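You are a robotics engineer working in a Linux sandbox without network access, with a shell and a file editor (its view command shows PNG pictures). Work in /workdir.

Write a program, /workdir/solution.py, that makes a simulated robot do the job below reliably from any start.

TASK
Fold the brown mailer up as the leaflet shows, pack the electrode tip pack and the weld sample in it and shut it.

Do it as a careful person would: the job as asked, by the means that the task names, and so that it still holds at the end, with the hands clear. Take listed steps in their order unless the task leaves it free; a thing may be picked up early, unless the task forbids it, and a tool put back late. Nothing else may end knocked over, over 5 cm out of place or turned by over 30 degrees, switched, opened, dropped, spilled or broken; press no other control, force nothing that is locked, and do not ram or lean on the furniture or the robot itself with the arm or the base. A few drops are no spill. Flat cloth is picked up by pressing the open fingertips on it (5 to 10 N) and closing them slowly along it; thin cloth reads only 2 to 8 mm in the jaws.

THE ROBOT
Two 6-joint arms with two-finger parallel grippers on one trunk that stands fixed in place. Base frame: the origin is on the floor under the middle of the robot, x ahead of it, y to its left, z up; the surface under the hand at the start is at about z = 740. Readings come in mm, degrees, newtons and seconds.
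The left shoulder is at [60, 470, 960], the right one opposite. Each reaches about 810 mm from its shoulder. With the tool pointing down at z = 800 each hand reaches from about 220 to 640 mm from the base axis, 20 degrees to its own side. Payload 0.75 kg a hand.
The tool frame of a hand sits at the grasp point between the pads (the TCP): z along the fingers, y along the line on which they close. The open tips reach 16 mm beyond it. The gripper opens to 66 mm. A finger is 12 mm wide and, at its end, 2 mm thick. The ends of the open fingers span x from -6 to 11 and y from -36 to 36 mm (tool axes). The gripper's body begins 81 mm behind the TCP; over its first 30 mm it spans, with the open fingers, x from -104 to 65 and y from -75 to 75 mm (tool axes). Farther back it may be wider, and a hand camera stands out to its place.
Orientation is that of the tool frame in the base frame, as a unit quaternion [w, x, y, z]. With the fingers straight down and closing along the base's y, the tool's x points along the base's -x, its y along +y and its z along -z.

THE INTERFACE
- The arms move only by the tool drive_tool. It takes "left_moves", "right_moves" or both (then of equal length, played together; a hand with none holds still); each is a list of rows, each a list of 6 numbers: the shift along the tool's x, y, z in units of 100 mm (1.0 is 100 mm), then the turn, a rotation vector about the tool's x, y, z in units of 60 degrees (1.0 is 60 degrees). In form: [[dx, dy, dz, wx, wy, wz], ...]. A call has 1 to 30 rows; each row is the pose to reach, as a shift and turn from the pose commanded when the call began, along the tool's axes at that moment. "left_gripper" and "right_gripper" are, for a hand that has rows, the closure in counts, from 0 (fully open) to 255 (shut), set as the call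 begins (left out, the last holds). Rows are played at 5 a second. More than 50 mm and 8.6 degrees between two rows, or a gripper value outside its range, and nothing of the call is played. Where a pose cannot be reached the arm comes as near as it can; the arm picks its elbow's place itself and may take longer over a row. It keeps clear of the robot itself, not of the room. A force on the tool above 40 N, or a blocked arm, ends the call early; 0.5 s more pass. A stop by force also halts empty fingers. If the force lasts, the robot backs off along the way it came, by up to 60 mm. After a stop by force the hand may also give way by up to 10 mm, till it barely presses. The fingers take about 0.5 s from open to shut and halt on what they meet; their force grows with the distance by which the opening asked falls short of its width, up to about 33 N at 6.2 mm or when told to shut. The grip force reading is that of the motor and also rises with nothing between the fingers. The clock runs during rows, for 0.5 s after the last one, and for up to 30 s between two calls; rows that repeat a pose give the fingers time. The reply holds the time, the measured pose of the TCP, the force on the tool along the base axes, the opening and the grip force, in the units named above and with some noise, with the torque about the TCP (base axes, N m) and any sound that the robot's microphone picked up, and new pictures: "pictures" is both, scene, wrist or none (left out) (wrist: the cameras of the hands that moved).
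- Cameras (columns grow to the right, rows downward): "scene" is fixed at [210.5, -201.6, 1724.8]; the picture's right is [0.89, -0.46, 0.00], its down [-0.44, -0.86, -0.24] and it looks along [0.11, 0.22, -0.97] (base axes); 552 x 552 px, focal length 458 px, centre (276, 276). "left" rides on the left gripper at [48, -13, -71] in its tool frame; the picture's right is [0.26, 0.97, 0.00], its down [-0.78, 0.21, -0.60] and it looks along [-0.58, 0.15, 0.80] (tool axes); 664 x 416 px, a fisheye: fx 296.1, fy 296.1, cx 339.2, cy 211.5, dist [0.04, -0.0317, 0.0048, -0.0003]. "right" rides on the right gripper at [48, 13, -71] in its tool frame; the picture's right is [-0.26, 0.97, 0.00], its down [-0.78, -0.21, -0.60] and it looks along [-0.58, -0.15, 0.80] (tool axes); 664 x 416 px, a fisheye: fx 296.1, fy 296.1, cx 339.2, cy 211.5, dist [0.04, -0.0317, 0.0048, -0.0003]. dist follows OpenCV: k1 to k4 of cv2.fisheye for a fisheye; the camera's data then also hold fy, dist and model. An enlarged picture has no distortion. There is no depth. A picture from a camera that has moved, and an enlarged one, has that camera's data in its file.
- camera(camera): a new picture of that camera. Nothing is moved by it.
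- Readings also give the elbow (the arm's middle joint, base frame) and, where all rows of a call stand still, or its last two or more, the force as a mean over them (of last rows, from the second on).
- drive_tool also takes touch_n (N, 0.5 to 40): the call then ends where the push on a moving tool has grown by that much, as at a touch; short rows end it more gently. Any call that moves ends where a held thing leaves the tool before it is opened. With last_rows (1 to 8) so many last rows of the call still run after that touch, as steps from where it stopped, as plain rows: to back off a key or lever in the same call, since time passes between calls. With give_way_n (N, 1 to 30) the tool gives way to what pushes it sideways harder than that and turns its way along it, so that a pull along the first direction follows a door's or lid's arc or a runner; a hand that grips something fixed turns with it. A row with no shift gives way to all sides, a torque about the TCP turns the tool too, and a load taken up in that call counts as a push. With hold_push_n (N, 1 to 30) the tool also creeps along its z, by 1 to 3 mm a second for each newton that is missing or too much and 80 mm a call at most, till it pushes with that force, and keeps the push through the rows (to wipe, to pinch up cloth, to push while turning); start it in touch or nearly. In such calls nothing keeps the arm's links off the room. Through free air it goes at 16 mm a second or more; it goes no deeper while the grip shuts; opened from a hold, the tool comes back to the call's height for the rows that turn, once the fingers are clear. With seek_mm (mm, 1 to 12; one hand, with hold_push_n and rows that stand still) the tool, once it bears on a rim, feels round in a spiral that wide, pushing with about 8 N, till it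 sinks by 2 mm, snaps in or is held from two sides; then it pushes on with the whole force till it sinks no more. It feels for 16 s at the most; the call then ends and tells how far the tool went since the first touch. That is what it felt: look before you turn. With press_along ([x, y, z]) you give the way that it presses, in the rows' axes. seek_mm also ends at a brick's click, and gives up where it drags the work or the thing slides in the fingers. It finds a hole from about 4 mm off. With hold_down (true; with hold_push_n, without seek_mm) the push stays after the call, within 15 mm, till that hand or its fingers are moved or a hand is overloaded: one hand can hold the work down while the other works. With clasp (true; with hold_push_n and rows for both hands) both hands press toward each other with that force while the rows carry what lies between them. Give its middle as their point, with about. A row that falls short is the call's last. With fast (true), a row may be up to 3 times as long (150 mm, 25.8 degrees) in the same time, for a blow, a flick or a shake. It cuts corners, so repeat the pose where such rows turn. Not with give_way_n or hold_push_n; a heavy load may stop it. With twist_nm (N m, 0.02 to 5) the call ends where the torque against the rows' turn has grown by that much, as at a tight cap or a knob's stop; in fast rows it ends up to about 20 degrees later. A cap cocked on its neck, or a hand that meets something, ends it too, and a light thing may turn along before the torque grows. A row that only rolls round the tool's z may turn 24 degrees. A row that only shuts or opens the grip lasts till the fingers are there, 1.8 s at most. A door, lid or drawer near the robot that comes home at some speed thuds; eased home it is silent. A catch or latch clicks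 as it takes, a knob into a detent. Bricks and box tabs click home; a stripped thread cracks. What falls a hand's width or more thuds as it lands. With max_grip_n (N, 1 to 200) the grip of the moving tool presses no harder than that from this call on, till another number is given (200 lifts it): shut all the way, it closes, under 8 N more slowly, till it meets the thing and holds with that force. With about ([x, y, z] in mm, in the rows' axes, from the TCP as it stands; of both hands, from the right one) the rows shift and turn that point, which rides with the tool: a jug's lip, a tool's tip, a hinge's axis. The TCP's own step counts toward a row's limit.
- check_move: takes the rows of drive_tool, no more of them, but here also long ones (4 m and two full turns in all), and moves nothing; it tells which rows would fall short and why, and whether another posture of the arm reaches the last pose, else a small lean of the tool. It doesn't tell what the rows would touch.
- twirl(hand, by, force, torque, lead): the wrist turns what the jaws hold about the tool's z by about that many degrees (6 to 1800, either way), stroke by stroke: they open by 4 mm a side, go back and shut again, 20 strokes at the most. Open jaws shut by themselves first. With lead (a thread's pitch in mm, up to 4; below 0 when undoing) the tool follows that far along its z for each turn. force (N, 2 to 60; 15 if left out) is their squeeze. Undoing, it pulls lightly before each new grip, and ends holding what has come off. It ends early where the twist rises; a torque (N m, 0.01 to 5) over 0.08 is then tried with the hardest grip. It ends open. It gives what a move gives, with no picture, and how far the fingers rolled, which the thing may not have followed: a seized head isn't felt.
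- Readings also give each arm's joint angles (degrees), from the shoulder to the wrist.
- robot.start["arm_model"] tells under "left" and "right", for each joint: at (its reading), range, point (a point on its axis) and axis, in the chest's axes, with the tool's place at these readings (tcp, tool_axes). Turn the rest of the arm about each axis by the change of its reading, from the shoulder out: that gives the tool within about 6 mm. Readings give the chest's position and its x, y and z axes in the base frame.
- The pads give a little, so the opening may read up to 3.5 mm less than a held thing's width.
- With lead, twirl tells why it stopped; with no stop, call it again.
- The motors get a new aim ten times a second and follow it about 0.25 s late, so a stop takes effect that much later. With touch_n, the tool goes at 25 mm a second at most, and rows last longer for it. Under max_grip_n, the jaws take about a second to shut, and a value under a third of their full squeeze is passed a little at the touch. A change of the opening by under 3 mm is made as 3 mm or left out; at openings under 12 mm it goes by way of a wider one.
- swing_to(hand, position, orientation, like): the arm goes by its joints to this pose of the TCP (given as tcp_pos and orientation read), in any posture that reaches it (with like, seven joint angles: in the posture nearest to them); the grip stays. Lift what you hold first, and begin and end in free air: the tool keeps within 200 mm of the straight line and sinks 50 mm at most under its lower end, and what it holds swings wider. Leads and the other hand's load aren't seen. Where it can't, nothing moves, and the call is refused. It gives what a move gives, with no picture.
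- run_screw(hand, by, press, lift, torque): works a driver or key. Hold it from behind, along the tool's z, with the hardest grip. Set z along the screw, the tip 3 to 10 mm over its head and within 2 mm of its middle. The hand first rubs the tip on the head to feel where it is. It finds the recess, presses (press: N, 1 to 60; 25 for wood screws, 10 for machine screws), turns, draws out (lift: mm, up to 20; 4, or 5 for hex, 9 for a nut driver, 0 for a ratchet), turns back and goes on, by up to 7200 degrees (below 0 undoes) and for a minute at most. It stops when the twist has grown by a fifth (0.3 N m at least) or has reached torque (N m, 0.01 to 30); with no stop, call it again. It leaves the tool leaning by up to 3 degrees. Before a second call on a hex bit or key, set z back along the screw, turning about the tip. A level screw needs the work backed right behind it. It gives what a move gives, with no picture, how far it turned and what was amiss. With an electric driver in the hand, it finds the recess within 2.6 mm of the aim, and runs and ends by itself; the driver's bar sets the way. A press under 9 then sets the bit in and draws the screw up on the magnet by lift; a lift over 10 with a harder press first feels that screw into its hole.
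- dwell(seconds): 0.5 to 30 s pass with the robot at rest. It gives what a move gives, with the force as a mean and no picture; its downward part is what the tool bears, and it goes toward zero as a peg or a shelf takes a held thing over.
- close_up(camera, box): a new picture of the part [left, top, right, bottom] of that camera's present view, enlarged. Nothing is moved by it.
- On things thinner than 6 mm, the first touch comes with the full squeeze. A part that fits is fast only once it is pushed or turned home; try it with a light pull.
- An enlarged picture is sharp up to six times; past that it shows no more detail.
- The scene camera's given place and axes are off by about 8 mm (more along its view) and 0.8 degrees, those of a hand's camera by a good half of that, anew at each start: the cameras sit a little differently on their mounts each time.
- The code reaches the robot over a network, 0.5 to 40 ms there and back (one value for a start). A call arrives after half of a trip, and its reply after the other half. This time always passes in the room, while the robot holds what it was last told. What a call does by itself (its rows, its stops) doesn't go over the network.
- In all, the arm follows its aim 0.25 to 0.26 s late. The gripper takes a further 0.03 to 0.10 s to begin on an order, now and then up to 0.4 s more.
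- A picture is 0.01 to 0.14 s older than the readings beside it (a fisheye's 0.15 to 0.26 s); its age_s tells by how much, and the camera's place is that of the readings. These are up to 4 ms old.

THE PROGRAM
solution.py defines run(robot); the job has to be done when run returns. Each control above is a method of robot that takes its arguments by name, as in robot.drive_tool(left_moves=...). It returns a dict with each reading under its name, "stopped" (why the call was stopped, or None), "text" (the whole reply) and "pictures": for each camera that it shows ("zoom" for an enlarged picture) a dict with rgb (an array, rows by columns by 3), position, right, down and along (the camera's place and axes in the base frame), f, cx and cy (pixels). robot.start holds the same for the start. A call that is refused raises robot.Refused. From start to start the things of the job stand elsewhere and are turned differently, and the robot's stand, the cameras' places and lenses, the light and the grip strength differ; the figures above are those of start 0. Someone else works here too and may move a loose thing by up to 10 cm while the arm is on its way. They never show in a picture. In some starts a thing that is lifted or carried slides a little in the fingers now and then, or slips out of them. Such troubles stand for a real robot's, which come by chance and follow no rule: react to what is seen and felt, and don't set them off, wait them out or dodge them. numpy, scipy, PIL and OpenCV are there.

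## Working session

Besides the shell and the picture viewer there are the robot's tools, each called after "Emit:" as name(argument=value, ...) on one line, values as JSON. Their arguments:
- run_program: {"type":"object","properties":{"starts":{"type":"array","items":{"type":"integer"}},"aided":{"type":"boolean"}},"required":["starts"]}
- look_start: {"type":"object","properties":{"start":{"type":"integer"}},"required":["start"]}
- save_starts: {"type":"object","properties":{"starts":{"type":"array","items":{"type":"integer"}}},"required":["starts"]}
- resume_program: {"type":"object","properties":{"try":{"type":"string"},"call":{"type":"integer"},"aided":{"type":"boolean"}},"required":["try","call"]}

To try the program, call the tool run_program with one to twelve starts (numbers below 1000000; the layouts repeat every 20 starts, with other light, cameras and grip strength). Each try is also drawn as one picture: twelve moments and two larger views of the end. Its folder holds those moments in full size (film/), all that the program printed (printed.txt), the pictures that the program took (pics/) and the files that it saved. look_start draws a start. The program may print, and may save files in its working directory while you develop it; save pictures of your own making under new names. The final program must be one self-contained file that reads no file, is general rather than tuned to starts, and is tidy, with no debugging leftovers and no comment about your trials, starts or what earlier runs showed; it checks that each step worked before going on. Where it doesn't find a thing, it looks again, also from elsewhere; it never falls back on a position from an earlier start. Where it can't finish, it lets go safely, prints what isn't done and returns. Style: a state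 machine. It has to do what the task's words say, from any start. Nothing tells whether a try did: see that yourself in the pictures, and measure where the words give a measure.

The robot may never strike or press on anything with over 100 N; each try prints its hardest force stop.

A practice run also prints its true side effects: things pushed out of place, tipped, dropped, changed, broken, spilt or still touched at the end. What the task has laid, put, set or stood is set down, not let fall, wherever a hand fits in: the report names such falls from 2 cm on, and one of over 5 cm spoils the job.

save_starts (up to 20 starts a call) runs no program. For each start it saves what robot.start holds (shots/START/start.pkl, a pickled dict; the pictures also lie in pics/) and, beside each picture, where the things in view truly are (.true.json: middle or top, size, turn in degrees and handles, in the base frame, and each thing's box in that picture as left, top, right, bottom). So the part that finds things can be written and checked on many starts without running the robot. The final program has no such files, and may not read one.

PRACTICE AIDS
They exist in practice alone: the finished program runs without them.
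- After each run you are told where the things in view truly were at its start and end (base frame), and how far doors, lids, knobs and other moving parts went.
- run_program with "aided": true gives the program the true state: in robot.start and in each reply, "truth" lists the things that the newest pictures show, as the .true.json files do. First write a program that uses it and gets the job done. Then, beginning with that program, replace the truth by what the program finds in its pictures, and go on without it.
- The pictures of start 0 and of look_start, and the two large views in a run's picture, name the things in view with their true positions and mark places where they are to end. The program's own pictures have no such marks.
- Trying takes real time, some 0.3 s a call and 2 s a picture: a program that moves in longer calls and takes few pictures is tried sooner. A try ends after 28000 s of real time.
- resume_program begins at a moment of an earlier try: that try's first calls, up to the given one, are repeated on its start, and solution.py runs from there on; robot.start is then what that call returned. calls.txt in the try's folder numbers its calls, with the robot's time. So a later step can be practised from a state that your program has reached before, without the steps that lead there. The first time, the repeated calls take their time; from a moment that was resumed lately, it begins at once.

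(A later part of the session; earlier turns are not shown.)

Emit:
run_program(starts=[100,101,102,103,104,105,106,107,108,109,110,111], aided=false)

```text
start 100: the program ran to its end; ended at 839 s after 538 calls; force stops 0; side effects: none; picture: runs/071_start100/film.png
truly, at the start (base frame, mm): brown mailer middle [438.0, 52.0, 741.0], turned -159.0 degrees; electrode tip pack middle [382.0, -266.0, 748.0], turned -143.0 degrees; brown mailer inside top [440.0, 48.0, 743.0], turned -159.0 degrees; weld sample middle [363.0, 298.0, 748.0], turned -150.0 degrees; brown mailer right front ear middle [318.0, 86.0, 741.0], turned to -0.0 degrees (shut 90.0, open 0.0); brown mailer front wall middle [412.0, 122.0, 741.0], turned to 0.0 degrees (shut 90.0, open 0.0); brown mailer right outer wall middle [333.0, 12.0, 741.0], turned to -0.0 degrees (shut 90.0, open 0.0); brown mailer right wall top middle [303.0, 1.0, 741.0], turned to -0.0 degrees (shut 90.0, open 0.0); brown mailer right inner wall middle [273.0, -10.0, 741.0], turned to -0.0 degrees (shut 90.0, open 0.0); brown mailer left front ear middle [505.0, 157.0, 741.0], turned to -0.0 degrees (shut 90.0, open 0.0); brown mailer right back ear middle [371.0, -53.0, 741.0], turned to 0.0 degrees (shut 90.0, open 0.0); brown mailer back wall middle [465.0, -19.0, 741.0], turned to -0.0 degrees (shut 90.0, open 0.0); brown mailer right lid wing middle [404.0, -120.0, 741.0], turned to 0.0 degrees (shut 90.0, open 0.0); brown mailer left outer wall middle [543.0, 92.0, 741.0], turned to -0.0 degrees (shut 90.0, open 0.0); brown mailer left wall top middle [574.0, 103.0, 741.0], turned to -0.0 degrees (shut 90.0, open 0.0); brown mailer left back ear middle [558.0, 18.0, 741.0], turned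 to 0.0 degrees (shut 90.0, open 0.0)
truly, at the end (base frame, mm): brown mailer middle [383.0, 3.0, 741.0], turned -90.0 degrees; brown mailer left wall top middle [383.0, 83.0, 800.0], turned to 81.3 degrees (shut 90.0, open 0.0); brown mailer right wall top middle [384.0, -77.0, 800.0], turned to 78.2 degrees (shut 90.0, open 0.0); brown mailer left outer wall middle [383.0, 87.0, 771.0], turned to 89.6 degrees (shut 90.0, open 0.0); brown mailer left inner wall middle [383.0, 80.0, 772.0], turned to 97.9 degrees (shut 90.0, open 0.0); brown mailer left lid wing middle [384.0, 74.0, 777.0], turned to 93.9 degrees (shut 90.0, open 0.0); brown mailer right outer wall middle [384.0, -80.0, 771.0], turned to 89.6 degrees (shut 90.0, open 0.0); brown mailer right inner wall middle [384.0, -73.0, 773.0], turned to 100.9 degrees (shut 90.0, open 0.0); brown mailer right lid wing middle [385.0, -67.0, 777.0], turned to 94.6 degrees (shut 90.0, open 0.0); brown mailer lid middle [383.0, 3.0, 797.0], turned to 91.5 degrees (shut 90.0, open 0.0); brown mailer tuck flap middle [339.0, 3.0, 770.0], turned to 88.0 degrees (shut 90.0, open 0.0); brown mailer front wall middle [336.0, 3.0, 770.0], turned to 89.2 degrees (shut 90.0, open 0.0); brown mailer back wall middle [429.0, 4.0, 771.0], turned to 91.2 degrees (shut 90.0, open 0.0)
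truly, parts that move: brown mailer right front ear turns from 90 (shut) to 0 (open) degrees: -0 at the start, -12.2 to 172 on the way, 89.4 at the end; brown mailer front wall turns from 90 (shut) to 0 (open) degrees: 0 at the start, 0 to 140.7 on the way, 89.2 at the end; brown mailer right outer wall turns from 90 (shut) to 0 (open) degrees: -0 at the start, -0 to 90.6 on the way, 89.6 at the end; brown mailer right wall top turns from 90 (shut) to 0 (open) degrees: -0 at the start, -1.4 to 87.7 on the way, 78.2 at the end; brown mailer right inner wall turns from 90 (shut) to 0 (open) degrees: -0 at the start, -0.5 to 111.5 on the way, 100.9 at the end; brown mailer left front ear turns from 90 (shut) to 0 (open) degrees: -0 at the start, -12.2 to 172 on the way, 89.9 at the end; brown mailer right back ear turns from 90 (shut) to 0 (open) degrees: 0 at the start, -20.5 to 172 on the way, 89.4 at the end; brown mailer back wall turns from 90 (shut) to 0 (open) degrees: -0 at the start, -0.1 to 145.2 on the way, 91.2 at the end
calibrate the cameras
put the weld sample aside
put the electrode tip pack aside
see the mailer
turn the blank sideways
see the mailer
raise the front wall
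see the mailer
raise the back wall
see the mailer
turn the front to the robot
see the mailer
fold the left ears
see the mailer
fold the right ears
see the mailer
lock the right side wall
see the mailer
lock the left side wall
see the mailer
fold the left wing
see the mailer
fold the right wing
see the mailer
fold the tuck flap
see the mailer
pack the electrode tip pack
see the mailer
pack the weld sample
see the mailer
shut the lid
see the mailer
done: the mailer is folded, packed and shut

start 101: the program ran to its end; ended at 871 s after 555 calls; force stops 0; side effects: none; picture: runs/071_start101/film.png
truly, at the start (base frame, mm): brown mailer middle [335.0, -42.0, 741.0], turned -93.0 degrees; electrode tip pack middle [313.0, -289.0, 748.0], turned -22.0 degrees; brown mailer inside top [339.0, -42.0, 743.0], turned -93.0 degrees; weld sample middle [484.0, 195.0, 748.0], turned 118.0 degrees; brown mailer left inner wall middle [343.0, 134.0, 741.0], turned to -0.0 degrees (shut 90.0, open 0.0); brown mailer left wall top middle [342.0, 103.0, 741.0], turned to -0.0 degrees (shut 90.0, open 0.0); brown mailer left outer wall middle [340.0, 71.0, 741.0], turned to -0.0 degrees (shut 90.0, open 0.0); brown mailer left front ear middle [266.0, 62.0, 741.0], turned to -0.0 degrees (shut 90.0, open 0.0); brown mailer left back ear middle [414.0, 55.0, 741.0], turned to 0.0 degrees (shut 90.0, open 0.0); brown mailer right inner wall middle [327.0, -218.0, 741.0], turned to -0.0 degrees (shut 90.0, open 0.0); brown mailer right wall top middle [328.0, -186.0, 741.0], turned to -0.0 degrees (shut 90.0, open 0.0); brown mailer right back ear middle [404.0, -145.0, 741.0], turned to 0.0 degrees (shut 90.0, open 0.0); brown mailer right lid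 wing middle [480.0, -141.0, 741.0], turned to 0.0 degrees (shut 90.0, open 0.0); brown mailer left lid wing middle [488.0, 44.0, 741.0], turned to 0.0 degrees (shut 90.0, open 0.0); brown mailer front wall middle [260.0, -38.0, 741.0], turned to 0.0 degrees (shut 90.0, open 0.0); brown mailer back wall middle [411.0, -45.0, 741.0], turned to -0.0 degrees (shut 90.0, open 0.0)
truly, at the end (base frame, mm): brown mailer middle [382.0, 2.0, 741.0], turned -89.0 degrees; brown mailer left wall top middle [381.0, 82.0, 800.0], turned to 81.3 degrees (shut 90.0, open 0.0); brown mailer right wall top middle [383.0, -79.0, 800.0], turned to 80.3 degrees (shut 90.0, open 0.0); brown mailer left outer wall middle [381.0, 85.0, 771.0], turned to 89.6 degrees (shut 90.0, open 0.0); brown mailer right outer wall middle [383.0, -82.0, 771.0], turned to 89.6 degrees (shut 90.0, open 0.0); brown mailer left inner wall middle [381.0, 78.0, 772.0], turned to 97.9 degrees (shut 90.0, open 0.0); brown mailer right inner wall middle [383.0, -75.0, 772.0], turned to 98.8 degrees (shut 90.0, open 0.0); brown mailer left lid wing middle [382.0, 72.0, 777.0], turned to 94.1 degrees (shut 90.0, open 0.0); brown mailer right lid wing middle [384.0, -69.0, 777.0], turned to 94.3 degrees (shut 90.0, open 0.0); brown mailer lid middle [382.0, 2.0, 797.0], turned to 91.5 degrees (shut 90.0, open 0.0); brown mailer front wall middle [335.0, 1.0, 770.0], turned to 89.3 degrees (shut 90.0, open 0.0); brown mailer tuck flap middle [338.0, 1.0, 770.0], turned to 88.0 degrees (shut 90.0, open 0.0); brown mailer back wall middle [428.0, 2.0, 771.0], turned to 91.2 degrees (shut 90.0, open 0.0)
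truly, parts that move: brown mailer left inner wall turns from 90 (shut) to 0 (open) degrees: -0 at the start, -0.2 to 110.8 on the way, 97.9 at the end; brown mailer left wall top turns from 90 (shut) to 0 (open) degrees: -0 at the start, -0.5 to 99.2 on the way, 81.3 at the end; brown mailer left outer wall turns from 90 (shut) to 0 (open) degrees: -0 at the start, -0 to 90.6 on the way, 89.6 at the end; brown mailer left front ear turns from 90 (shut) to 0 (open) degrees: -0 at the start, -13.9 to 172 on the way, 89.8 at the end; brown mailer left back ear turns from 90 (shut) to 0 (open) degrees: 0 at the start, -29.3 to 172 on the way, 89.7 at the end; brown mailer right inner wall turns from 90 (shut) to 0 (open) degrees: -0 at the start, -0 to 110.5 on the way, 98.8 at the end; brown mailer right wall top turns from 90 (shut) to 0 (open) degrees: -0 at the start, -0 to 93.8 on the way, 80.3 at the end; brown mailer right back ear turns from 90 (shut) to 0 (open) degrees: 0 at the start, -29.3 to 172 on the way, 89.4 at the end
calibrate the cameras
put the weld sample aside
put the electrode tip pack aside
see the mailer
turn the blank sideways
see the mailer
turn the blank sideways
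see the mailer
raise the front wall
see the mailer
raise the back wall
see the mailer
turn the front to the robot
see the mailer
fold the left ears
see the mailer
fold the right ears
see the mailer
lock the right side wall
see the mailer
lock the left side wall
see the mailer
fold the left wing
see the mailer
fold the right wing
see the mailer
fold the tuck flap
see the mailer
pack the electrode tip pack
see the mailer
pack the weld sample
see the mailer
shut the lid
see the mailer
done: the mailer is folded, packed and shut

start 102: the program ran to its end; ended at 863 s after 542 calls; force stops 0; side effects: none; picture: runs/071_start102/film.png
truly, at the start (base frame, mm): brown mailer middle [363.0, 127.0, 741.0], turned 38.0 degrees; electrode tip pack middle [400.0, -275.0, 748.0], turned -136.0 degrees; brown mailer inside top [360.0, 130.0, 743.0], turned 38.0 degrees; weld sample middle [440.0, 329.0, 748.0], turned 46.0 degrees; brown mailer right lid wing middle [344.0, 302.0, 741.0], turned to 0.0 degrees (shut 90.0, open 0.0); brown mailer left front ear middle [330.0, 7.0, 741.0], turned to -0.0 degrees (shut 90.0, open 0.0); brown mailer right back ear middle [396.0, 247.0, 741.0], turned to 0.0 degrees (shut 90.0, open 0.0); brown mailer right inner wall middle [502.0, 236.0, 741.0], turned to -0.0 degrees (shut 90.0, open 0.0); brown mailer right wall top middle [477.0, 216.0, 741.0], turned to -0.0 degrees (shut 90.0, open 0.0); brown mailer left wall top middle [249.0, 38.0, 741.0], turned to -0.0 degrees (shut 90.0, open 0.0); brown mailer left outer wall middle [274.0, 58.0, 741.0], turned to -0.0 degrees (shut 90.0, open 0.0); brown mailer right outer wall middle [451.0, 196.0, 741.0], turned to -0.0 degrees (shut 90.0, open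 0.0); brown mailer left inner wall middle [224.0, 18.0, 741.0], turned to -0.0 degrees (shut 90.0, open 0.0); brown mailer front wall middle [409.0, 68.0, 741.0], turned to 0.0 degrees (shut 90.0, open 0.0); brown mailer lid middle [271.0, 245.0, 741.0], turned to -0.0 degrees (shut 90.0, open 0.0); brown mailer back wall middle [316.0, 187.0, 741.0], turned to -0.0 degrees (shut 90.0, open 0.0)
truly, at the end (base frame, mm): brown mailer middle [375.0, 0.0, 741.0], turned -90.0 degrees; brown mailer left wall top middle [375.0, 80.0, 800.0], turned to 81.4 degrees (shut 90.0, open 0.0); brown mailer right wall top middle [375.0, -80.0, 800.0], turned to 79.4 degrees (shut 90.0, open 0.0); brown mailer left outer wall middle [375.0, 83.0, 771.0], turned to 89.6 degrees (shut 90.0, open 0.0); brown mailer right outer wall middle [375.0, -84.0, 771.0], turned to 89.6 degrees (shut 90.0, open 0.0); brown mailer left inner wall middle [375.0, 76.0, 772.0], turned to 97.8 degrees (shut 90.0, open 0.0); brown mailer right inner wall middle [375.0, -77.0, 773.0], turned to 99.8 degrees (shut 90.0, open 0.0); brown mailer left lid wing middle [377.0, 70.0, 777.0], turned to 93.6 degrees (shut 90.0, open 0.0); brown mailer right lid wing middle [377.0, -71.0, 777.0], turned to 93.9 degrees (shut 90.0, open 0.0); brown mailer lid middle [375.0, 0.0, 797.0], turned to 91.5 degrees (shut 90.0, open 0.0); brown mailer tuck flap middle [331.0, 0.0, 770.0], turned to 88.0 degrees (shut 90.0, open 0.0); brown mailer front wall middle [328.0, 0.0, 770.0], turned to 89.2 degrees (shut 90.0, open 0.0); brown mailer back wall middle [421.0, 0.0, 771.0], turned to 91.2 degrees (shut 90.0, open 0.0); leaflet middle [751.0, 148.0, 873.0], turned -94.0 degrees
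truly, parts that move: brown mailer right lid wing turns from 90 (shut) to 0 (open) degrees: 0 at the start, 0 to 172 on the way, 93.9 at the end; brown mailer left front ear turns from 90 (shut) to 0 (open) degrees: -0 at the start, -17.1 to 172 on the way, 89.5 at the end; brown mailer right back ear turns from 90 (shut) to 0 (open) degrees: 0 at the start, -28 to 172 on the way, 89.4 at the end; brown mailer right inner wall turns from 90 (shut) to 0 (open) degrees: -0 at the start, -0 to 110.8 on the way, 99.8 at the end; brown mailer right wall top turns from 90 (shut) to 0 (open) degrees: -0 at the start, -0.4 to 92.3 on the way, 79.4 at the end; brown mailer left wall top turns from 90 (shut) to 0 (open) degrees: -0 at the start, -0.4 to 99 on the way, 81.4 at the end; brown mailer left outer wall turns from 90 (shut) to 0 (open) degrees: -0 at the start, -0 to 90.6 on the way, 89.6 at the end; brown mailer right outer wall turns from 90 (shut) to 0 (open) degrees: -0 at the start, -1.9 to 90.6 on the way, 89.6 at the end
calibrate the cameras
put the weld sample aside
put the electrode tip pack aside
see the mailer
turn the blank sideways
see the mailer
raise the front wall
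see the mailer
raise the back wall
see the mailer
turn the front to the robot
see the mailer
fold the left ears
see the mailer
fold the right ears
see the mailer
lock the right side wall
see the mailer
lock the left side wall
see the mailer
fold the left wing
see the mailer
fold the right wing
see the mailer
fold the tuck flap
see the mailer
pack the electrode tip pack
see the mailer
pack the weld sample
see the mailer
shut the lid
see the mailer
done: the mailer is folded, packed and shut

start 103: the program ran to its end; ended at 879 s after 571 calls; force stops 0; side effects: none; picture: runs/071_start103/film.png
truly, at the start (base frame, mm): brown mailer middle [336.0, -30.0, 741.0], turned -12.0 degrees; electrode tip pack middle [292.0, -233.0, 748.0], turned 71.0 degrees; brown mailer inside top [337.0, -26.0, 743.0], turned -12.0 degrees; weld sample middle [392.0, 254.0, 748.0], turned 14.0 degrees; brown mailer lid middle [367.0, 116.0, 741.0], turned to -0.0 degrees (shut 90.0, open 0.0); brown mailer back wall middle [352.0, 44.0, 741.0], turned to -0.0 degrees (shut 90.0, open 0.0); brown mailer left lid wing middle [276.0, 135.0, 741.0], turned to 0.0 degrees (shut 90.0, open 0.0); brown mailer tuck flap middle [381.0, 185.0, 741.0], turned to -0.0 degrees (shut 90.0, open 0.0); brown mailer left back ear middle [253.0, 63.0, 741.0], turned to 0.0 degrees (shut 90.0, open 0.0); brown mailer right lid wing middle [458.0, 97.0, 741.0], turned to 0.0 degrees (shut 90.0, open 0.0); brown mailer right back ear middle [449.0, 22.0, 741.0], turned to 0.0 degrees (shut 90.0, open 0.0); brown mailer left outer wall middle [226.0, -7.0, 741.0], turned to -0.0 degrees (shut 90.0, open 0.0); brown mailer left wall top middle [195.0, -1.0, 741.0],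 turned to -0.0 degrees (shut 90.0, open 0.0); brown mailer right outer wall middle [447.0, -53.0, 741.0], turned to -0.0 degrees (shut 90.0, open 0.0); brown mailer left inner wall middle [164.0, 6.0, 741.0], turned to -0.0 degrees (shut 90.0, open 0.0); brown mailer front wall middle [321.0, -104.0, 741.0], turned to 0.0 degrees (shut 90.0, open 0.0)
truly, at the end (base frame, mm): brown mailer left wall top middle [381.0, 79.0, 800.0], turned to 81.3 degrees (shut 90.0, open 0.0); brown mailer right wall top middle [381.0, -82.0, 800.0], turned to 77.1 degrees (shut 90.0, open 0.0); brown mailer left outer wall middle [381.0, 82.0, 771.0], turned to 89.6 degrees (shut 90.0, open 0.0); brown mailer right outer wall middle [381.0, -85.0, 771.0], turned to 89.7 degrees (shut 90.0, open 0.0); brown mailer left inner wall middle [381.0, 75.0, 772.0], turned to 97.9 degrees (shut 90.0, open 0.0); brown mailer left lid wing middle [383.0, 69.0, 777.0], turned to 93.9 degrees (shut 90.0, open 0.0); brown mailer right inner wall middle [381.0, -78.0, 773.0], turned to 102.0 degrees (shut 90.0, open 0.0); brown mailer right lid wing middle [383.0, -72.0, 777.0], turned to 95.1 degrees (shut 90.0, open 0.0); brown mailer lid middle [382.0, -1.0, 797.0], turned to 91.5 degrees (shut 90.0, open 0.0); brown mailer tuck flap middle [338.0, -1.0, 770.0], turned to 88.0 degrees (shut 90.0, open 0.0); brown mailer front wall middle [335.0, -1.0, 770.0], turned to 89.2 degrees (shut 90.0, open 0.0); brown mailer back wall middle [427.0, -1.0, 771.0], turned to 91.2 degrees (shut 90.0, open 0.0); leaflet middle [719.0, 133.0, 873.0], turned -81.0 degrees
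truly, parts that move: brown mailer lid turns from 90 (shut) to 0 (open) degrees: -0 at the start, -72.6 to 91.5 on the way, 91.5 at the end; brown mailer back wall turns from 90 (shut) to 0 (open) degrees: -0 at the start, -0 to 146.9 on the way, 91.2 at the end; brown mailer left lid wing turns from 90 (shut) to 0 (open) degrees: 0 at the start, 0 to 172 on the way, 93.9 at the end; brown mailer tuck flap turns from 90 (shut) to 0 (open) degrees: -0 at the start, -0 to 111 on the way, 88 at the end; brown mailer left back ear turns from 90 (shut) to 0 (open) degrees: 0 at the start, -25.2 to 172 on the way, 89.4 at the end; brown mailer right lid wing turns from 90 (shut) to 0 (open) degrees: 0 at the start, -6.9 to 172 on the way, 95.1 at the end; brown mailer right back ear turns from 90 (shut) to 0 (open) degrees: 0 at the start, -25.2 to 172 on the way, 89.4 at the end; brown mailer left outer wall turns from 90 (shut) to 0 (open) degrees: -0 at the start, -0 to 90.6 on the way, 89.6 at the end
calibrate the cameras
put the weld sample aside
put the electrode tip pack aside
trying to put the electrode tip pack aside: the fingers came down on the electrode tip pack
see the mailer
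put the electrode tip pack aside
see the mailer
turn the blank sideways
see the mailer
raise the front wall
see the mailer
raise the back wall
see the mailer
turn the front to the robot
see the mailer
fold the left ears
see the mailer
fold the right ears
see the mailer
lock the right side wall
see the mailer
lock the left side wall
see the mailer
fold the left wing
see the mailer
fold the right wing
see the mailer
fold the tuck flap
see the mailer
pack the electrode tip pack
see the mailer
pack the weld sample
see the mailer
shut the lid
see the mailer
done: the mailer is folded, packed and shut

start 104: the program ran to its end; ended at 852 s after 554 calls; force stops 0; side effects: none; picture: runs/071_start104/film.png
truly, at the start (base frame, mm): brown mailer middle [433.0, 127.0, 741.0], turned -34.0 degrees; electrode tip pack middle [250.0, -223.0, 748.0], turned -62.0 degrees; brown mailer inside top [435.0, 130.0, 743.0], turned -34.0 degrees; weld sample middle [353.0, 367.0, 748.0], turned 144.0 degrees; brown mailer left back ear middle [392.0, 244.0, 741.0], turned to 0.0 degrees (shut 90.0, open 0.0); brown mailer left inner wall middle [287.0, 226.0, 741.0], turned to -0.0 degrees (shut 90.0, open 0.0); brown mailer left lid wing middle [440.0, 303.0, 741.0], turned to 0.0 degrees (shut 90.0, open 0.0); brown mailer left wall top middle [313.0, 208.0, 741.0], turned to -0.0 degrees (shut 90.0, open 0.0); brown mailer front wall middle [391.0, 65.0, 741.0], turned to 0.0 degrees (shut 90.0, open 0.0); brown mailer left outer wall middle [340.0, 190.0, 741.0], turned to -0.0 degrees (shut 90.0, open 0.0); brown mailer left front ear middle [309.0, 122.0, 741.0], turned to -0.0 degrees (shut 90.0, open 0.0); brown mailer right front ear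 middle [474.0, 10.0, 741.0], turned to -0.0 degrees (shut 90.0, open 0.0); brown mailer back wall middle [476.0, 190.0, 741.0], turned to -0.0 degrees (shut 90.0, open 0.0); brown mailer lid middle [517.0, 251.0, 741.0], turned to -0.0 degrees (shut 90.0, open 0.0); brown mailer tuck flap middle [556.0, 309.0, 741.0], turned to -0.0 degrees (shut 90.0, open 0.0); brown mailer right outer wall middle [526.0, 64.0, 741.0], turned to -0.0 degrees (shut 90.0, open 0.0)
truly, at the end (base frame, mm): brown mailer left wall top middle [381.0, 88.0, 800.0], turned to 81.3 degrees (shut 90.0, open 0.0); brown mailer right wall top middle [382.0, -72.0, 800.0], turned to 80.5 degrees (shut 90.0, open 0.0); brown mailer left outer wall middle [381.0, 91.0, 771.0], turned to 89.6 degrees (shut 90.0, open 0.0); brown mailer left inner wall middle [381.0, 84.0, 772.0], turned to 97.9 degrees (shut 90.0, open 0.0); brown mailer left lid wing middle [383.0, 79.0, 777.0], turned to 92.8 degrees (shut 90.0, open 0.0); brown mailer right outer wall middle [382.0, -76.0, 771.0], turned to 89.6 degrees (shut 90.0, open 0.0); brown mailer right inner wall middle [382.0, -68.0, 772.0], turned to 98.7 degrees (shut 90.0, open 0.0); brown mailer right lid wing middle [383.0, -62.0, 777.0], turned to 94.8 degrees (shut 90.0, open 0.0); brown mailer lid middle [382.0, 8.0, 797.0], turned to 91.5 degrees (shut 90.0, open 0.0); brown mailer front wall middle [334.0, 8.0, 770.0], turned to 89.2 degrees (shut 90.0, open 0.0); brown mailer tuck flap middle [337.0, 8.0, 770.0], turned to 88.0 degrees (shut 90.0, open 0.0); brown mailer back wall middle [427.0, 8.0, 771.0], turned to 91.2 degrees (shut 90.0, open 0.0)
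truly, parts that move: brown mailer left back ear turns from 90 (shut) to 0 (open) degrees: 0 at the start, -31.4 to 172 on the way, 89.4 at the end; brown mailer left inner wall turns from 90 (shut) to 0 (open) degrees: -0 at the start, -0.2 to 109.9 on the way, 97.9 at the end; brown mailer left lid wing turns from 90 (shut) to 0 (open) degrees: 0 at the start, 0 to 172 on the way, 92.8 at the end; brown mailer left wall top turns from 90 (shut) to 0 (open) degrees: -0 at the start, -0.5 to 99.2 on the way, 81.3 at the end; brown mailer front wall turns from 90 (shut) to 0 (open) degrees: 0 at the start, -0.2 to 143.4 on the way, 89.2 at the end; brown mailer left outer wall turns from 90 (shut) to 0 (open) degrees: -0 at the start, -0 to 90.6 on the way, 89.6 at the end; brown mailer left front ear turns from 90 (shut) to 0 (open) degrees: -0 at the start, -19.6 to 172 on the way, 89.4 at the end; brown mailer right front ear turns from 90 (shut) to 0 (open) degrees: -0 at the start, -19.6 to 172 on the way, 89.4 at the end
calibrate the cameras
put the weld sample aside
put the electrode tip pack aside
see the mailer
turn the blank sideways
see the mailer
turn the blank sideways
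see the mailer
raise the front wall
see the mailer
raise the back wall
see the mailer
turn the front to the robot
see the mailer
fold the left ears
see the mailer
fold the right ears
see the mailer
lock the right side wall
see the mailer
lock the left side wall
see the mailer
fold the left wing
see the mailer
fold the right wing
see the mailer
fold the tuck flap
see the mailer
pack the electrode tip pack
see the mailer
pack the weld sample
see the mailer
shut the lid
see the mailer
done: the mailer is folded, packed and shut

start 105: the program ran to its end; ended at 848 s after 541 calls; force stops 0; side effects: none; picture: runs/071_start105/film.png
truly, at the start (base frame, mm): brown mailer middle [295.0, 46.0, 741.0], turned 32.0 degrees; electrode tip pack middle [230.0, -263.0, 748.0], turned -20.0 degrees; brown mailer inside top [292.0, 49.0, 743.0], turned 32.0 degrees; weld sample middle [404.0, 325.0, 748.0], turned -52.0 degrees; brown mailer right lid wing middle [295.0, 222.0, 741.0], turned to 0.0 degrees (shut 90.0, open 0.0); brown mailer right back ear middle [341.0, 161.0, 741.0], turned to 0.0 degrees (shut 90.0, open 0.0); brown mailer left front ear middle [248.0, -69.0, 741.0], turned to -0.0 degrees (shut 90.0, open 0.0); brown mailer front wall middle [334.0, -18.0, 741.0], turned to 0.0 degrees (shut 90.0, open 0.0); brown mailer left outer wall middle [199.0, -13.0, 741.0], turned to -0.0 degrees (shut 90.0, open 0.0); brown mailer lid middle [216.0, 173.0, 741.0], turned to -0.0 degrees (shut 90.0, open 0.0); brown mailer right wall top middle [418.0, 122.0, 741.0], turned to -0.0 degrees (shut 90.0, open 0.0); brown mailer right inner wall middle [445.0, 139.0, 741.0], turned to -0.0 degrees (shut 90.0, open 0.0); brown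 mailer left wall top middle [171.0, -30.0, 741.0], turned to -0.0 degrees (shut 90.0, open 0.0); brown mailer right outer wall middle [390.0, 105.0, 741.0], turned to -0.0 degrees (shut 90.0, open 0.0); brown mailer back wall middle [255.0, 110.0, 741.0], turned to -0.0 degrees (shut 90.0, open 0.0); brown mailer tuck flap middle [179.0, 233.0, 741.0], turned to -0.0 degrees (shut 90.0, open 0.0)
truly, at the end (base frame, mm): brown mailer middle [379.0, -2.0, 741.0], turned -91.0 degrees; brown mailer left wall top middle [380.0, 78.0, 800.0], turned to 81.2 degrees (shut 90.0, open 0.0); brown mailer right wall top middle [378.0, -82.0, 800.0], turned to 79.3 degrees (shut 90.0, open 0.0); brown mailer left outer wall middle [380.0, 82.0, 771.0], turned to 89.6 degrees (shut 90.0, open 0.0); brown mailer right outer wall middle [378.0, -85.0, 771.0], turned to 89.6 degrees (shut 90.0, open 0.0); brown mailer left inner wall middle [380.0, 74.0, 772.0], turned to 98.0 degrees (shut 90.0, open 0.0); brown mailer right inner wall middle [378.0, -78.0, 773.0], turned to 99.9 degrees (shut 90.0, open 0.0); brown mailer left lid wing middle [382.0, 68.0, 777.0], turned to 94.7 degrees (shut 90.0, open 0.0); brown mailer right lid wing middle [380.0, -73.0, 777.0], turned to 93.7 degrees (shut 90.0, open 0.0); brown mailer lid middle [380.0, -2.0, 797.0], turned to 91.5 degrees (shut 90.0, open 0.0); brown mailer tuck flap middle [335.0, -2.0, 770.0], turned to 88.0 degrees (shut 90.0, open 0.0); brown mailer front wall middle [332.0, -1.0, 770.0], turned to 89.2 degrees (shut 90.0, open 0.0); brown mailer back wall middle [425.0, -2.0, 771.0], turned to 91.2 degrees (shut 90.0, open 0.0); leaflet middle [711.0, 100.0, 873.0], turned -93.0 degrees
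truly, parts that move: brown mailer right lid wing turns from 90 (shut) to 0 (open) degrees: 0 at the start, 0 to 172 on the way, 93.7 at the end; brown mailer right back ear turns from 90 (shut) to 0 (open) degrees: 0 at the start, -27.8 to 172 on the way, 89.4 at the end; brown mailer left front ear turns from 90 (shut) to 0 (open) degrees: -0 at the start, -10.2 to 172 on the way, 89.4 at the end; brown mailer front wall turns from 90 (shut) to 0 (open) degrees: 0 at the start, -0.5 to 139.7 on the way, 89.2 at the end; brown mailer left outer wall turns from 90 (shut) to 0 (open) degrees: -0 at the start, -0 to 90.6 on the way, 89.6 at the end; brown mailer lid turns from 90 (shut) to 0 (open) degrees: -0 at the start, -68.7 to 91.5 on the way, 91.5 at the end; brown mailer right wall top turns from 90 (shut) to 0 (open) degrees: -0 at the start, -0 to 92.4 on the way, 79.3 at the end; brown mailer right inner wall turns from 90 (shut) to 0 (open) degrees: -0 at the start, -0 to 111 on the way, 99.9 at the end
calibrate the cameras
put the weld sample aside
put the electrode tip pack aside
see the mailer
turn the blank sideways
see the mailer
raise the front wall
see the mailer
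raise the back wall
see the mailer
turn the front to the robot
see the mailer
fold the left ears
see the mailer
fold the right ears
see the mailer
lock the right side wall
see the mailer
lock the left side wall
see the mailer
fold the left wing
see the mailer
fold the right wing
see the mailer
fold the tuck flap
see the mailer
pack the electrode tip pack
see the mailer
pack the weld sample
see the mailer
shut the lid
see the mailer
done: the mailer is folded, packed and shut

start 106: the program ran to its end; ended at 838 s after 537 calls; force stops 0; side effects: none; picture: runs/071_start106/film.png
truly, at the start (base frame, mm): brown mailer middle [439.0, 70.0, 741.0], turned -24.0 degrees; electrode tip pack middle [306.0, -263.0, 748.0], turned -79.0 degrees; brown mailer inside top [441.0, 74.0, 743.0], turned -24.0 degrees; weld sample middle [322.0, 284.0, 748.0], turned -125.0 degrees; brown mailer left lid wing middle [415.0, 244.0, 741.0], turned to 0.0 degrees (shut 90.0, open 0.0); brown mailer left back ear middle [378.0, 179.0, 741.0], turned to 0.0 degrees (shut 90.0, open 0.0); brown mailer lid middle [500.0, 207.0, 741.0], turned to -0.0 degrees (shut 90.0, open 0.0); brown mailer tuck flap middle [529.0, 271.0, 741.0], turned to -0.0 degrees (shut 90.0, open 0.0); brown mailer left wall top middle [307.0, 129.0, 741.0], turned to -0.0 degrees (shut 90.0, open 0.0); brown mailer left outer wall middle [337.0, 116.0, 741.0], turned to -0.0 degrees (shut 90.0, open 0.0); brown mailer back wall middle [470.0, 140.0, 741.0], turned to -0.0 degrees (shut 90.0, open 0.0); brown mailer left inner wall middle [278.0, 142.0, 741.0], turned to -0.0 degrees (shut 90.0, open 0.0); brown mailer left front ear middle [318.0, 43.0, 741.0], turned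 to -0.0 degrees (shut 90.0, open 0.0); brown mailer front wall middle [409.0, 2.0, 741.0], turned to 0.0 degrees (shut 90.0, open 0.0); brown mailer right lid wing middle [585.0, 169.0, 741.0], turned to 0.0 degrees (shut 90.0, open 0.0); brown mailer right back ear middle [561.0, 97.0, 741.0], turned to 0.0 degrees (shut 90.0, open 0.0)
truly, at the end (base frame, mm): brown mailer left wall top middle [388.0, 86.0, 800.0], turned to 81.1 degrees (shut 90.0, open 0.0); brown mailer left outer wall middle [388.0, 89.0, 771.0], turned to 89.6 degrees (shut 90.0, open 0.0); brown mailer right wall top middle [381.0, -75.0, 800.0], turned to 80.0 degrees (shut 90.0, open 0.0); brown mailer left inner wall middle [388.0, 82.0, 772.0], turned to 98.1 degrees (shut 90.0, open 0.0); brown mailer left lid wing middle [390.0, 76.0, 777.0], turned to 93.8 degrees (shut 90.0, open 0.0); brown mailer right outer wall middle [381.0, -78.0, 771.0], turned to 89.6 degrees (shut 90.0, open 0.0); brown mailer right inner wall middle [382.0, -71.0, 773.0], turned to 99.2 degrees (shut 90.0, open 0.0); brown mailer right lid wing middle [384.0, -65.0, 777.0], turned to 95.0 degrees (shut 90.0, open 0.0); brown mailer lid middle [385.0, 5.0, 797.0], turned to 91.5 degrees (shut 90.0, open 0.0); brown mailer front wall middle [338.0, 7.0, 770.0], turned to 89.2 degrees (shut 90.0, open 0.0); brown mailer tuck flap middle [341.0, 7.0, 770.0], turned to 88.0 degrees (shut 90.0, open 0.0); brown mailer back wall middle [431.0, 3.0, 771.0], turned to 91.2 degrees (shut 90.0, open 0.0)
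truly, parts that move: brown mailer left lid wing turns from 90 (shut) to 0 (open) degrees: 0 at the start, 0 to 172 on the way, 93.8 at the end; brown mailer left back ear turns from 90 (shut) to 0 (open) degrees: 0 at the start, -33.8 to 172 on the way, 90 at the end; brown mailer lid turns from 90 (shut) to 0 (open) degrees: -0 at the start, -71.6 to 91.5 on the way, 91.5 at the end; brown mailer tuck flap turns from 90 (shut) to 0 (open) degrees: -0 at the start, -0 to 111.4 on the way, 88 at the end; brown mailer left wall top turns from 90 (shut) to 0 (open) degrees: -0 at the start, -1.3 to 99.1 on the way, 81.1 at the end; brown mailer left outer wall turns from 90 (shut) to 0 (open) degrees: -0 at the start, -0 to 90.6 on the way, 89.6 at the end; brown mailer back wall turns from 90 (shut) to 0 (open) degrees: -0 at the start, -0 to 149.6 on the way, 91.2 at the end; brown mailer left inner wall turns from 90 (shut) to 0 (open) degrees: -0 at the start, -0.6 to 110 on the way, 98.1 at the end
calibrate the cameras
put the weld sample aside
put the electrode tip pack aside
see the mailer
turn the blank sideways
see the mailer
raise the front wall
see the mailer
raise the back wall
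see the mailer
turn the front to the robot
see the mailer
fold the left ears
see the mailer
fold the right ears
see the mailer
lock the right side wall
see the mailer
lock the left side wall
see the mailer
fold the left wing
see the mailer
fold the right wing
see the mailer
fold the tuck flap
see the mailer
pack the electrode tip pack
see the mailer
pack the weld sample
see the mailer
shut the lid
see the mailer
done: the mailer is folded, packed and shut

start 107: the program ran to its end; ended at 895 s after 597 calls; force stops 0; side effects: none; picture: runs/071_start107/film.png
truly, at the start (base frame, mm): brown mailer middle [368.0, -54.0, 741.0], turned -72.0 degrees; electrode tip pack middle [318.0, -338.0, 748.0], turned 52.0 degrees; brown mailer inside top [372.0, -53.0, 743.0], turned -72.0 degrees; weld sample middle [415.0, 208.0, 748.0], turned -59.0 degrees; brown mailer right front ear middle [329.0, -172.0, 741.0], turned to -0.0 degrees (shut 90.0, open 0.0); brown mailer right inner wall middle [423.0, -221.0, 741.0], turned to -0.0 degrees (shut 90.0, open 0.0); brown mailer right wall top middle [413.0, -192.0, 741.0], turned to -0.0 degrees (shut 90.0, open 0.0); brown mailer right outer wall middle [403.0, -161.0, 741.0], turned to -0.0 degrees (shut 90.0, open 0.0); brown mailer front wall middle [296.0, -77.0, 741.0], turned to 0.0 degrees (shut 90.0, open 0.0); brown mailer right back ear middle [469.0, -126.0, 741.0], turned to 0.0 degrees (shut 90.0, open 0.0); brown mailer left front ear middle [266.0, 18.0, 741.0], turned to -0.0 degrees (shut 90.0, open 0.0); brown mailer left wall top middle [323.0, 84.0, 741.0], turned to -0.0 degrees (shut 90.0, open 0.0); brown mailer left outer wall middle [333.0, 53.0, 741.0],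 turned to -0.0 degrees (shut 90.0, open 0.0); brown mailer left inner wall middle [313.0, 114.0, 741.0], turned to -0.0 degrees (shut 90.0, open 0.0); brown mailer left back ear middle [407.0, 64.0, 741.0], turned to 0.0 degrees (shut 90.0, open 0.0); brown mailer back wall middle [440.0, -30.0, 741.0], turned to -0.0 degrees (shut 90.0, open 0.0)
truly, at the end (base frame, mm): brown mailer left wall top middle [373.0, 83.0, 800.0], turned to 81.1 degrees (shut 90.0, open 0.0); brown mailer right wall top middle [375.0, -78.0, 800.0], turned to 80.5 degrees (shut 90.0, open 0.0); brown mailer left outer wall middle [373.0, 86.0, 771.0], turned to 89.6 degrees (shut 90.0, open 0.0); brown mailer right outer wall middle [375.0, -81.0, 771.0], turned to 89.6 degrees (shut 90.0, open 0.0); brown mailer left inner wall middle [373.0, 79.0, 772.0], turned to 98.1 degrees (shut 90.0, open 0.0); brown mailer right inner wall middle [375.0, -74.0, 772.0], turned to 98.6 degrees (shut 90.0, open 0.0); brown mailer left lid wing middle [375.0, 73.0, 777.0], turned to 93.9 degrees (shut 90.0, open 0.0); brown mailer right lid wing middle [376.0, -68.0, 777.0], turned to 93.9 degrees (shut 90.0, open 0.0); brown mailer lid middle [374.0, 2.0, 797.0], turned to 91.5 degrees (shut 90.0, open 0.0); brown mailer tuck flap middle [330.0, 2.0, 770.0], turned to 88.0 degrees (shut 90.0, open 0.0); brown mailer front wall middle [327.0, 2.0, 770.0], turned to 89.3 degrees (shut 90.0, open 0.0); brown mailer back wall middle [420.0, 3.0, 771.0], turned to 91.2 degrees (shut 90.0, open 0.0); leaflet middle [737.0, -173.0, 873.0], turned -107.0 degrees
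truly, parts that move: brown mailer right front ear turns from 90 (shut) to 0 (open) degrees: -0 at the start, -13.8 to 172 on the way, 89.4 at the end; brown mailer right inner wall turns from 90 (shut) to 0 (open) degrees: -0 at the start, -0 to 110.7 on the way, 98.6 at the end; brown mailer right wall top turns from 90 (shut) to 0 (open) degrees: -0 at the start, -0 to 94.3 on the way, 80.5 at the end; brown mailer right outer wall turns from 90 (shut) to 0 (open) degrees: -0 at the start, -1.5 to 90.6 on the way, 89.6 at the end; brown mailer front wall turns from 90 (shut) to 0 (open) degrees: 0 at the start, 0 to 141.4 on the way, 89.3 at the end; brown mailer right back ear turns from 90 (shut) to 0 (open) degrees: 0 at the start, -30.5 to 172 on the way, 89.4 at the end; brown mailer left front ear turns from 90 (shut) to 0 (open) degrees: -0 at the start, -13.8 to 172 on the way, 89.4 at the end; brown mailer left wall top turns from 90 (shut) to 0 (open) degrees: -0 at the start, -0.1 to 99.1 on the way, 81.1 at the end
calibrate the cameras
put the weld sample aside
trying to put the weld sample aside: the jaws do not hold the weld sample
put the weld sample aside
put the electrode tip pack aside
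see the mailer
turn the blank sideways
see the mailer
turn the blank sideways
see the mailer
turn the blank sideways
see the mailer
raise the front wall
see the mailer
raise the back wall
see the mailer
turn the front to the robot
see the mailer
fold the left ears
see the mailer
fold the right ears
see the mailer
lock the right side wall
see the mailer
lock the left side wall
see the mailer
fold the left wing
see the mailer
fold the right wing
see the mailer
fold the tuck flap
see the mailer
pack the electrode tip pack
see the mailer
pack the weld sample
see the mailer
shut the lid
see the mailer
done: the mailer is folded, packed and shut

start 108: the program ran to its end; ended at 893 s after 588 calls; force stops 0; side effects: none; picture: runs/071_start108/film.png
truly, at the start (base frame, mm): brown mailer middle [381.0, 1.0, 741.0], turned -121.0 degrees; electrode tip pack middle [359.0, -276.0, 748.0], turned -173.0 degrees; brown mailer inside top [384.0, -1.0, 743.0], turned -121.0 degrees; weld sample middle [481.0, 359.0, 748.0], turned 69.0 degrees; brown mailer right back ear middle [392.0, -123.0, 741.0], turned to 0.0 degrees (shut 90.0, open 0.0); brown mailer right lid wing middle [460.0, -156.0, 741.0], turned to 0.0 degrees (shut 90.0, open 0.0); brown mailer right inner wall middle [289.0, -150.0, 741.0], turned to -0.0 degrees (shut 90.0, open 0.0); brown mailer right wall top middle [305.0, -123.0, 741.0], turned to -0.0 degrees (shut 90.0, open 0.0); brown mailer right outer wall middle [322.0, -96.0, 741.0], turned to -0.0 degrees (shut 90.0, open 0.0); brown mailer back wall middle [445.0, -39.0, 741.0], turned to -0.0 degrees (shut 90.0, open 0.0); brown mailer lid middle [508.0, -77.0, 741.0], turned to -0.0 degrees (shut 90.0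, open 0.0); brown mailer right front ear middle [266.0, -46.0, 741.0], turned to -0.0 degrees (shut 90.0, open 0.0); brown mailer left front ear middle [369.0, 125.0, 741.0], turned to -0.0 degrees (shut 90.0, open 0.0); brown mailer tuck flap middle [568.0, -113.0, 741.0], turned to -0.0 degrees (shut 90.0, open 0.0); brown mailer front wall middle [316.0, 40.0, 741.0], turned to 0.0 degrees (shut 90.0, open 0.0); brown mailer left outer wall middle [439.0, 97.0, 741.0], turned to -0.0 degrees (shut 90.0, open 0.0)
truly, at the end (base frame, mm): brown mailer middle [376.0, 3.0, 741.0], turned -90.0 degrees; brown mailer left wall top middle [375.0, 83.0, 800.0], turned to 81.6 degrees (shut 90.0, open 0.0); brown mailer right wall top middle [376.0, -77.0, 800.0], turned to 79.7 degrees (shut 90.0, open 0.0); brown mailer left outer wall middle [375.0, 87.0, 771.0], turned to 89.6 degrees (shut 90.0, open 0.0); brown mailer right outer wall middle [376.0, -80.0, 771.0], turned to 89.6 degrees (shut 90.0, open 0.0); brown mailer left inner wall middle [375.0, 80.0, 772.0], turned to 97.6 degrees (shut 90.0, open 0.0); brown mailer right inner wall middle [376.0, -73.0, 773.0], turned to 99.5 degrees (shut 90.0, open 0.0); brown mailer left lid wing middle [377.0, 74.0, 777.0], turned to 94.3 degrees (shut 90.0, open 0.0); brown mailer right lid wing middle [377.0, -67.0, 777.0], turned to 93.9 degrees (shut 90.0, open 0.0); brown mailer lid middle [376.0, 3.0, 797.0], turned to 91.5 degrees (shut 90.0, open 0.0); brown mailer front wall middle [329.0, 3.0, 770.0], turned to 89.2 degrees (shut 90.0, open 0.0); brown mailer tuck flap middle [332.0, 3.0, 770.0], turned to 88.0 degrees (shut 90.0, open 0.0); brown mailer back wall middle [421.0, 3.0, 771.0], turned to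 91.2 degrees (shut 90.0, open 0.0)
truly, parts that move: brown mailer right back ear turns from 90 (shut) to 0 (open) degrees: 0 at the start, -32.5 to 172 on the way, 89.4 at the end; brown mailer right lid wing turns from 90 (shut) to 0 (open) degrees: 0 at the start, 0 to 172 on the way, 93.9 at the end; brown mailer right inner wall turns from 90 (shut) to 0 (open) degrees: -0 at the start, -0.6 to 110.1 on the way, 99.5 at the end; brown mailer right wall top turns from 90 (shut) to 0 (open) degrees: -0 at the start, -1.3 to 94.8 on the way, 79.7 at the end; brown mailer right outer wall turns from 90 (shut) to 0 (open) degrees: -0 at the start, -0 to 90.6 on the way, 89.6 at the end; brown mailer back wall turns from 90 (shut) to 0 (open) degrees: -0 at the start, -0 to 149.3 on the way, 91.2 at the end; brown mailer lid turns from 90 (shut) to 0 (open) degrees: -0 at the start, -72.7 to 91.5 on the way, 91.5 at the end; brown mailer right front ear turns from 90 (shut) to 0 (open) degrees: -0 at the start, -9.9 to 172 on the way, 89.4 at the end
calibrate the cameras
put the weld sample aside
put the electrode tip pack aside
trying to put the electrode tip pack aside: the jaws do not hold the electrode tip pack
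see the mailer
put the electrode tip pack aside
see the mailer
turn the blank sideways
see the mailer
turn the blank sideways
see the mailer
raise the front wall
see the mailer
raise the back wall
see the mailer
turn the front to the robot
see the mailer
fold the left ears
see the mailer
fold the right ears
see the mailer
lock the right side wall
see the mailer
lock the left side wall
see the mailer
fold the left wing
see the mailer
fold the right wing
see the mailer
fold the tuck flap
see the mailer
pack the electrode tip pack
see the mailer
pack the weld sample
see the mailer
shut the lid
see the mailer
done: the mailer is folded, packed and shut

start 109: the program ran to its end; ended at 977 s after 643 calls; force stops 1, the hardest at 40 N; side effects: none; picture: runs/071_start109/film.png
truly, at the start (base frame, mm): brown mailer middle [415.0, -40.0, 741.0], turned 49.0 degrees; electrode tip pack middle [441.0, -331.0, 748.0], turned -23.0 degrees; brown mailer inside top [412.0, -38.0, 743.0], turned 49.0 degrees; weld sample middle [364.0, 338.0, 748.0], turned 158.0 degrees; brown mailer left front ear middle [406.0, -164.0, 741.0], turned to -0.0 degrees (shut 90.0, open 0.0); brown mailer right lid wing middle [363.0, 127.0, 741.0], turned to 0.0 degrees (shut 90.0, open 0.0); brown mailer left outer wall middle [342.0, -126.0, 741.0], turned to -0.0 degrees (shut 90.0, open 0.0); brown mailer left wall top middle [320.0, -150.0, 741.0], turned to -0.0 degrees (shut 90.0, open 0.0); brown mailer lid middle [302.0, 57.0, 741.0], turned to -0.0 degrees (shut 90.0, open 0.0); brown mailer left inner wall middle [300.0, -174.0, 741.0], turned to -0.0 degrees (shut 90.0, open 0.0); brown mailer right back ear middle [424.0, 84.0, 741.0], turned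 to 0.0 degrees (shut 90.0, open 0.0); brown mailer tuck flap middle [249.0, 103.0, 741.0], turned to -0.0 degrees (shut 90.0, open 0.0); brown mailer back wall middle [358.0, 9.0, 741.0], turned to -0.0 degrees (shut 90.0, open 0.0); brown mailer front wall middle [472.0, -89.0, 741.0], turned to 0.0 degrees (shut 90.0, open 0.0); brown mailer left back ear middle [294.0, -68.0, 741.0], turned to 0.0 degrees (shut 90.0, open 0.0); brown mailer left lid wing middle [241.0, -13.0, 741.0], turned to 0.0 degrees (shut 90.0, open 0.0)
truly, at the end (base frame, mm): brown mailer middle [376.0, -6.0, 741.0], turned -90.0 degrees; brown mailer right wall top middle [375.0, -86.0, 800.0], turned to 78.4 degrees (shut 90.0, open 0.0); brown mailer left wall top middle [376.0, 74.0, 800.0], turned to 82.6 degrees (shut 90.0, open 0.0); brown mailer right outer wall middle [375.0, -89.0, 771.0], turned to 89.6 degrees (shut 90.0, open 0.0); brown mailer left outer wall middle [376.0, 78.0, 771.0], turned to 89.6 degrees (shut 90.0, open 0.0); brown mailer right inner wall middle [375.0, -82.0, 773.0], turned to 100.7 degrees (shut 90.0, open 0.0); brown mailer right lid wing middle [377.0, -76.0, 777.0], turned to 93.9 degrees (shut 90.0, open 0.0); brown mailer left inner wall middle [376.0, 71.0, 772.0], turned to 96.6 degrees (shut 90.0, open 0.0); brown mailer left lid wing middle [378.0, 64.0, 777.0], turned to 95.3 degrees (shut 90.0, open 0.0); brown mailer lid middle [376.0, -6.0, 797.0], turned to 91.5 degrees (shut 90.0, open 0.0); brown mailer front wall middle [329.0, -6.0, 770.0], turned to 89.2 degrees (shut 90.0, open 0.0); brown mailer tuck flap middle [332.0, -6.0, 770.0], turned to 88.0 degrees (shut 90.0, open 0.0); brown mailer back wall middle [422.0, -6.0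, 771.0], turned to 91.2 degrees (shut 90.0, open 0.0)
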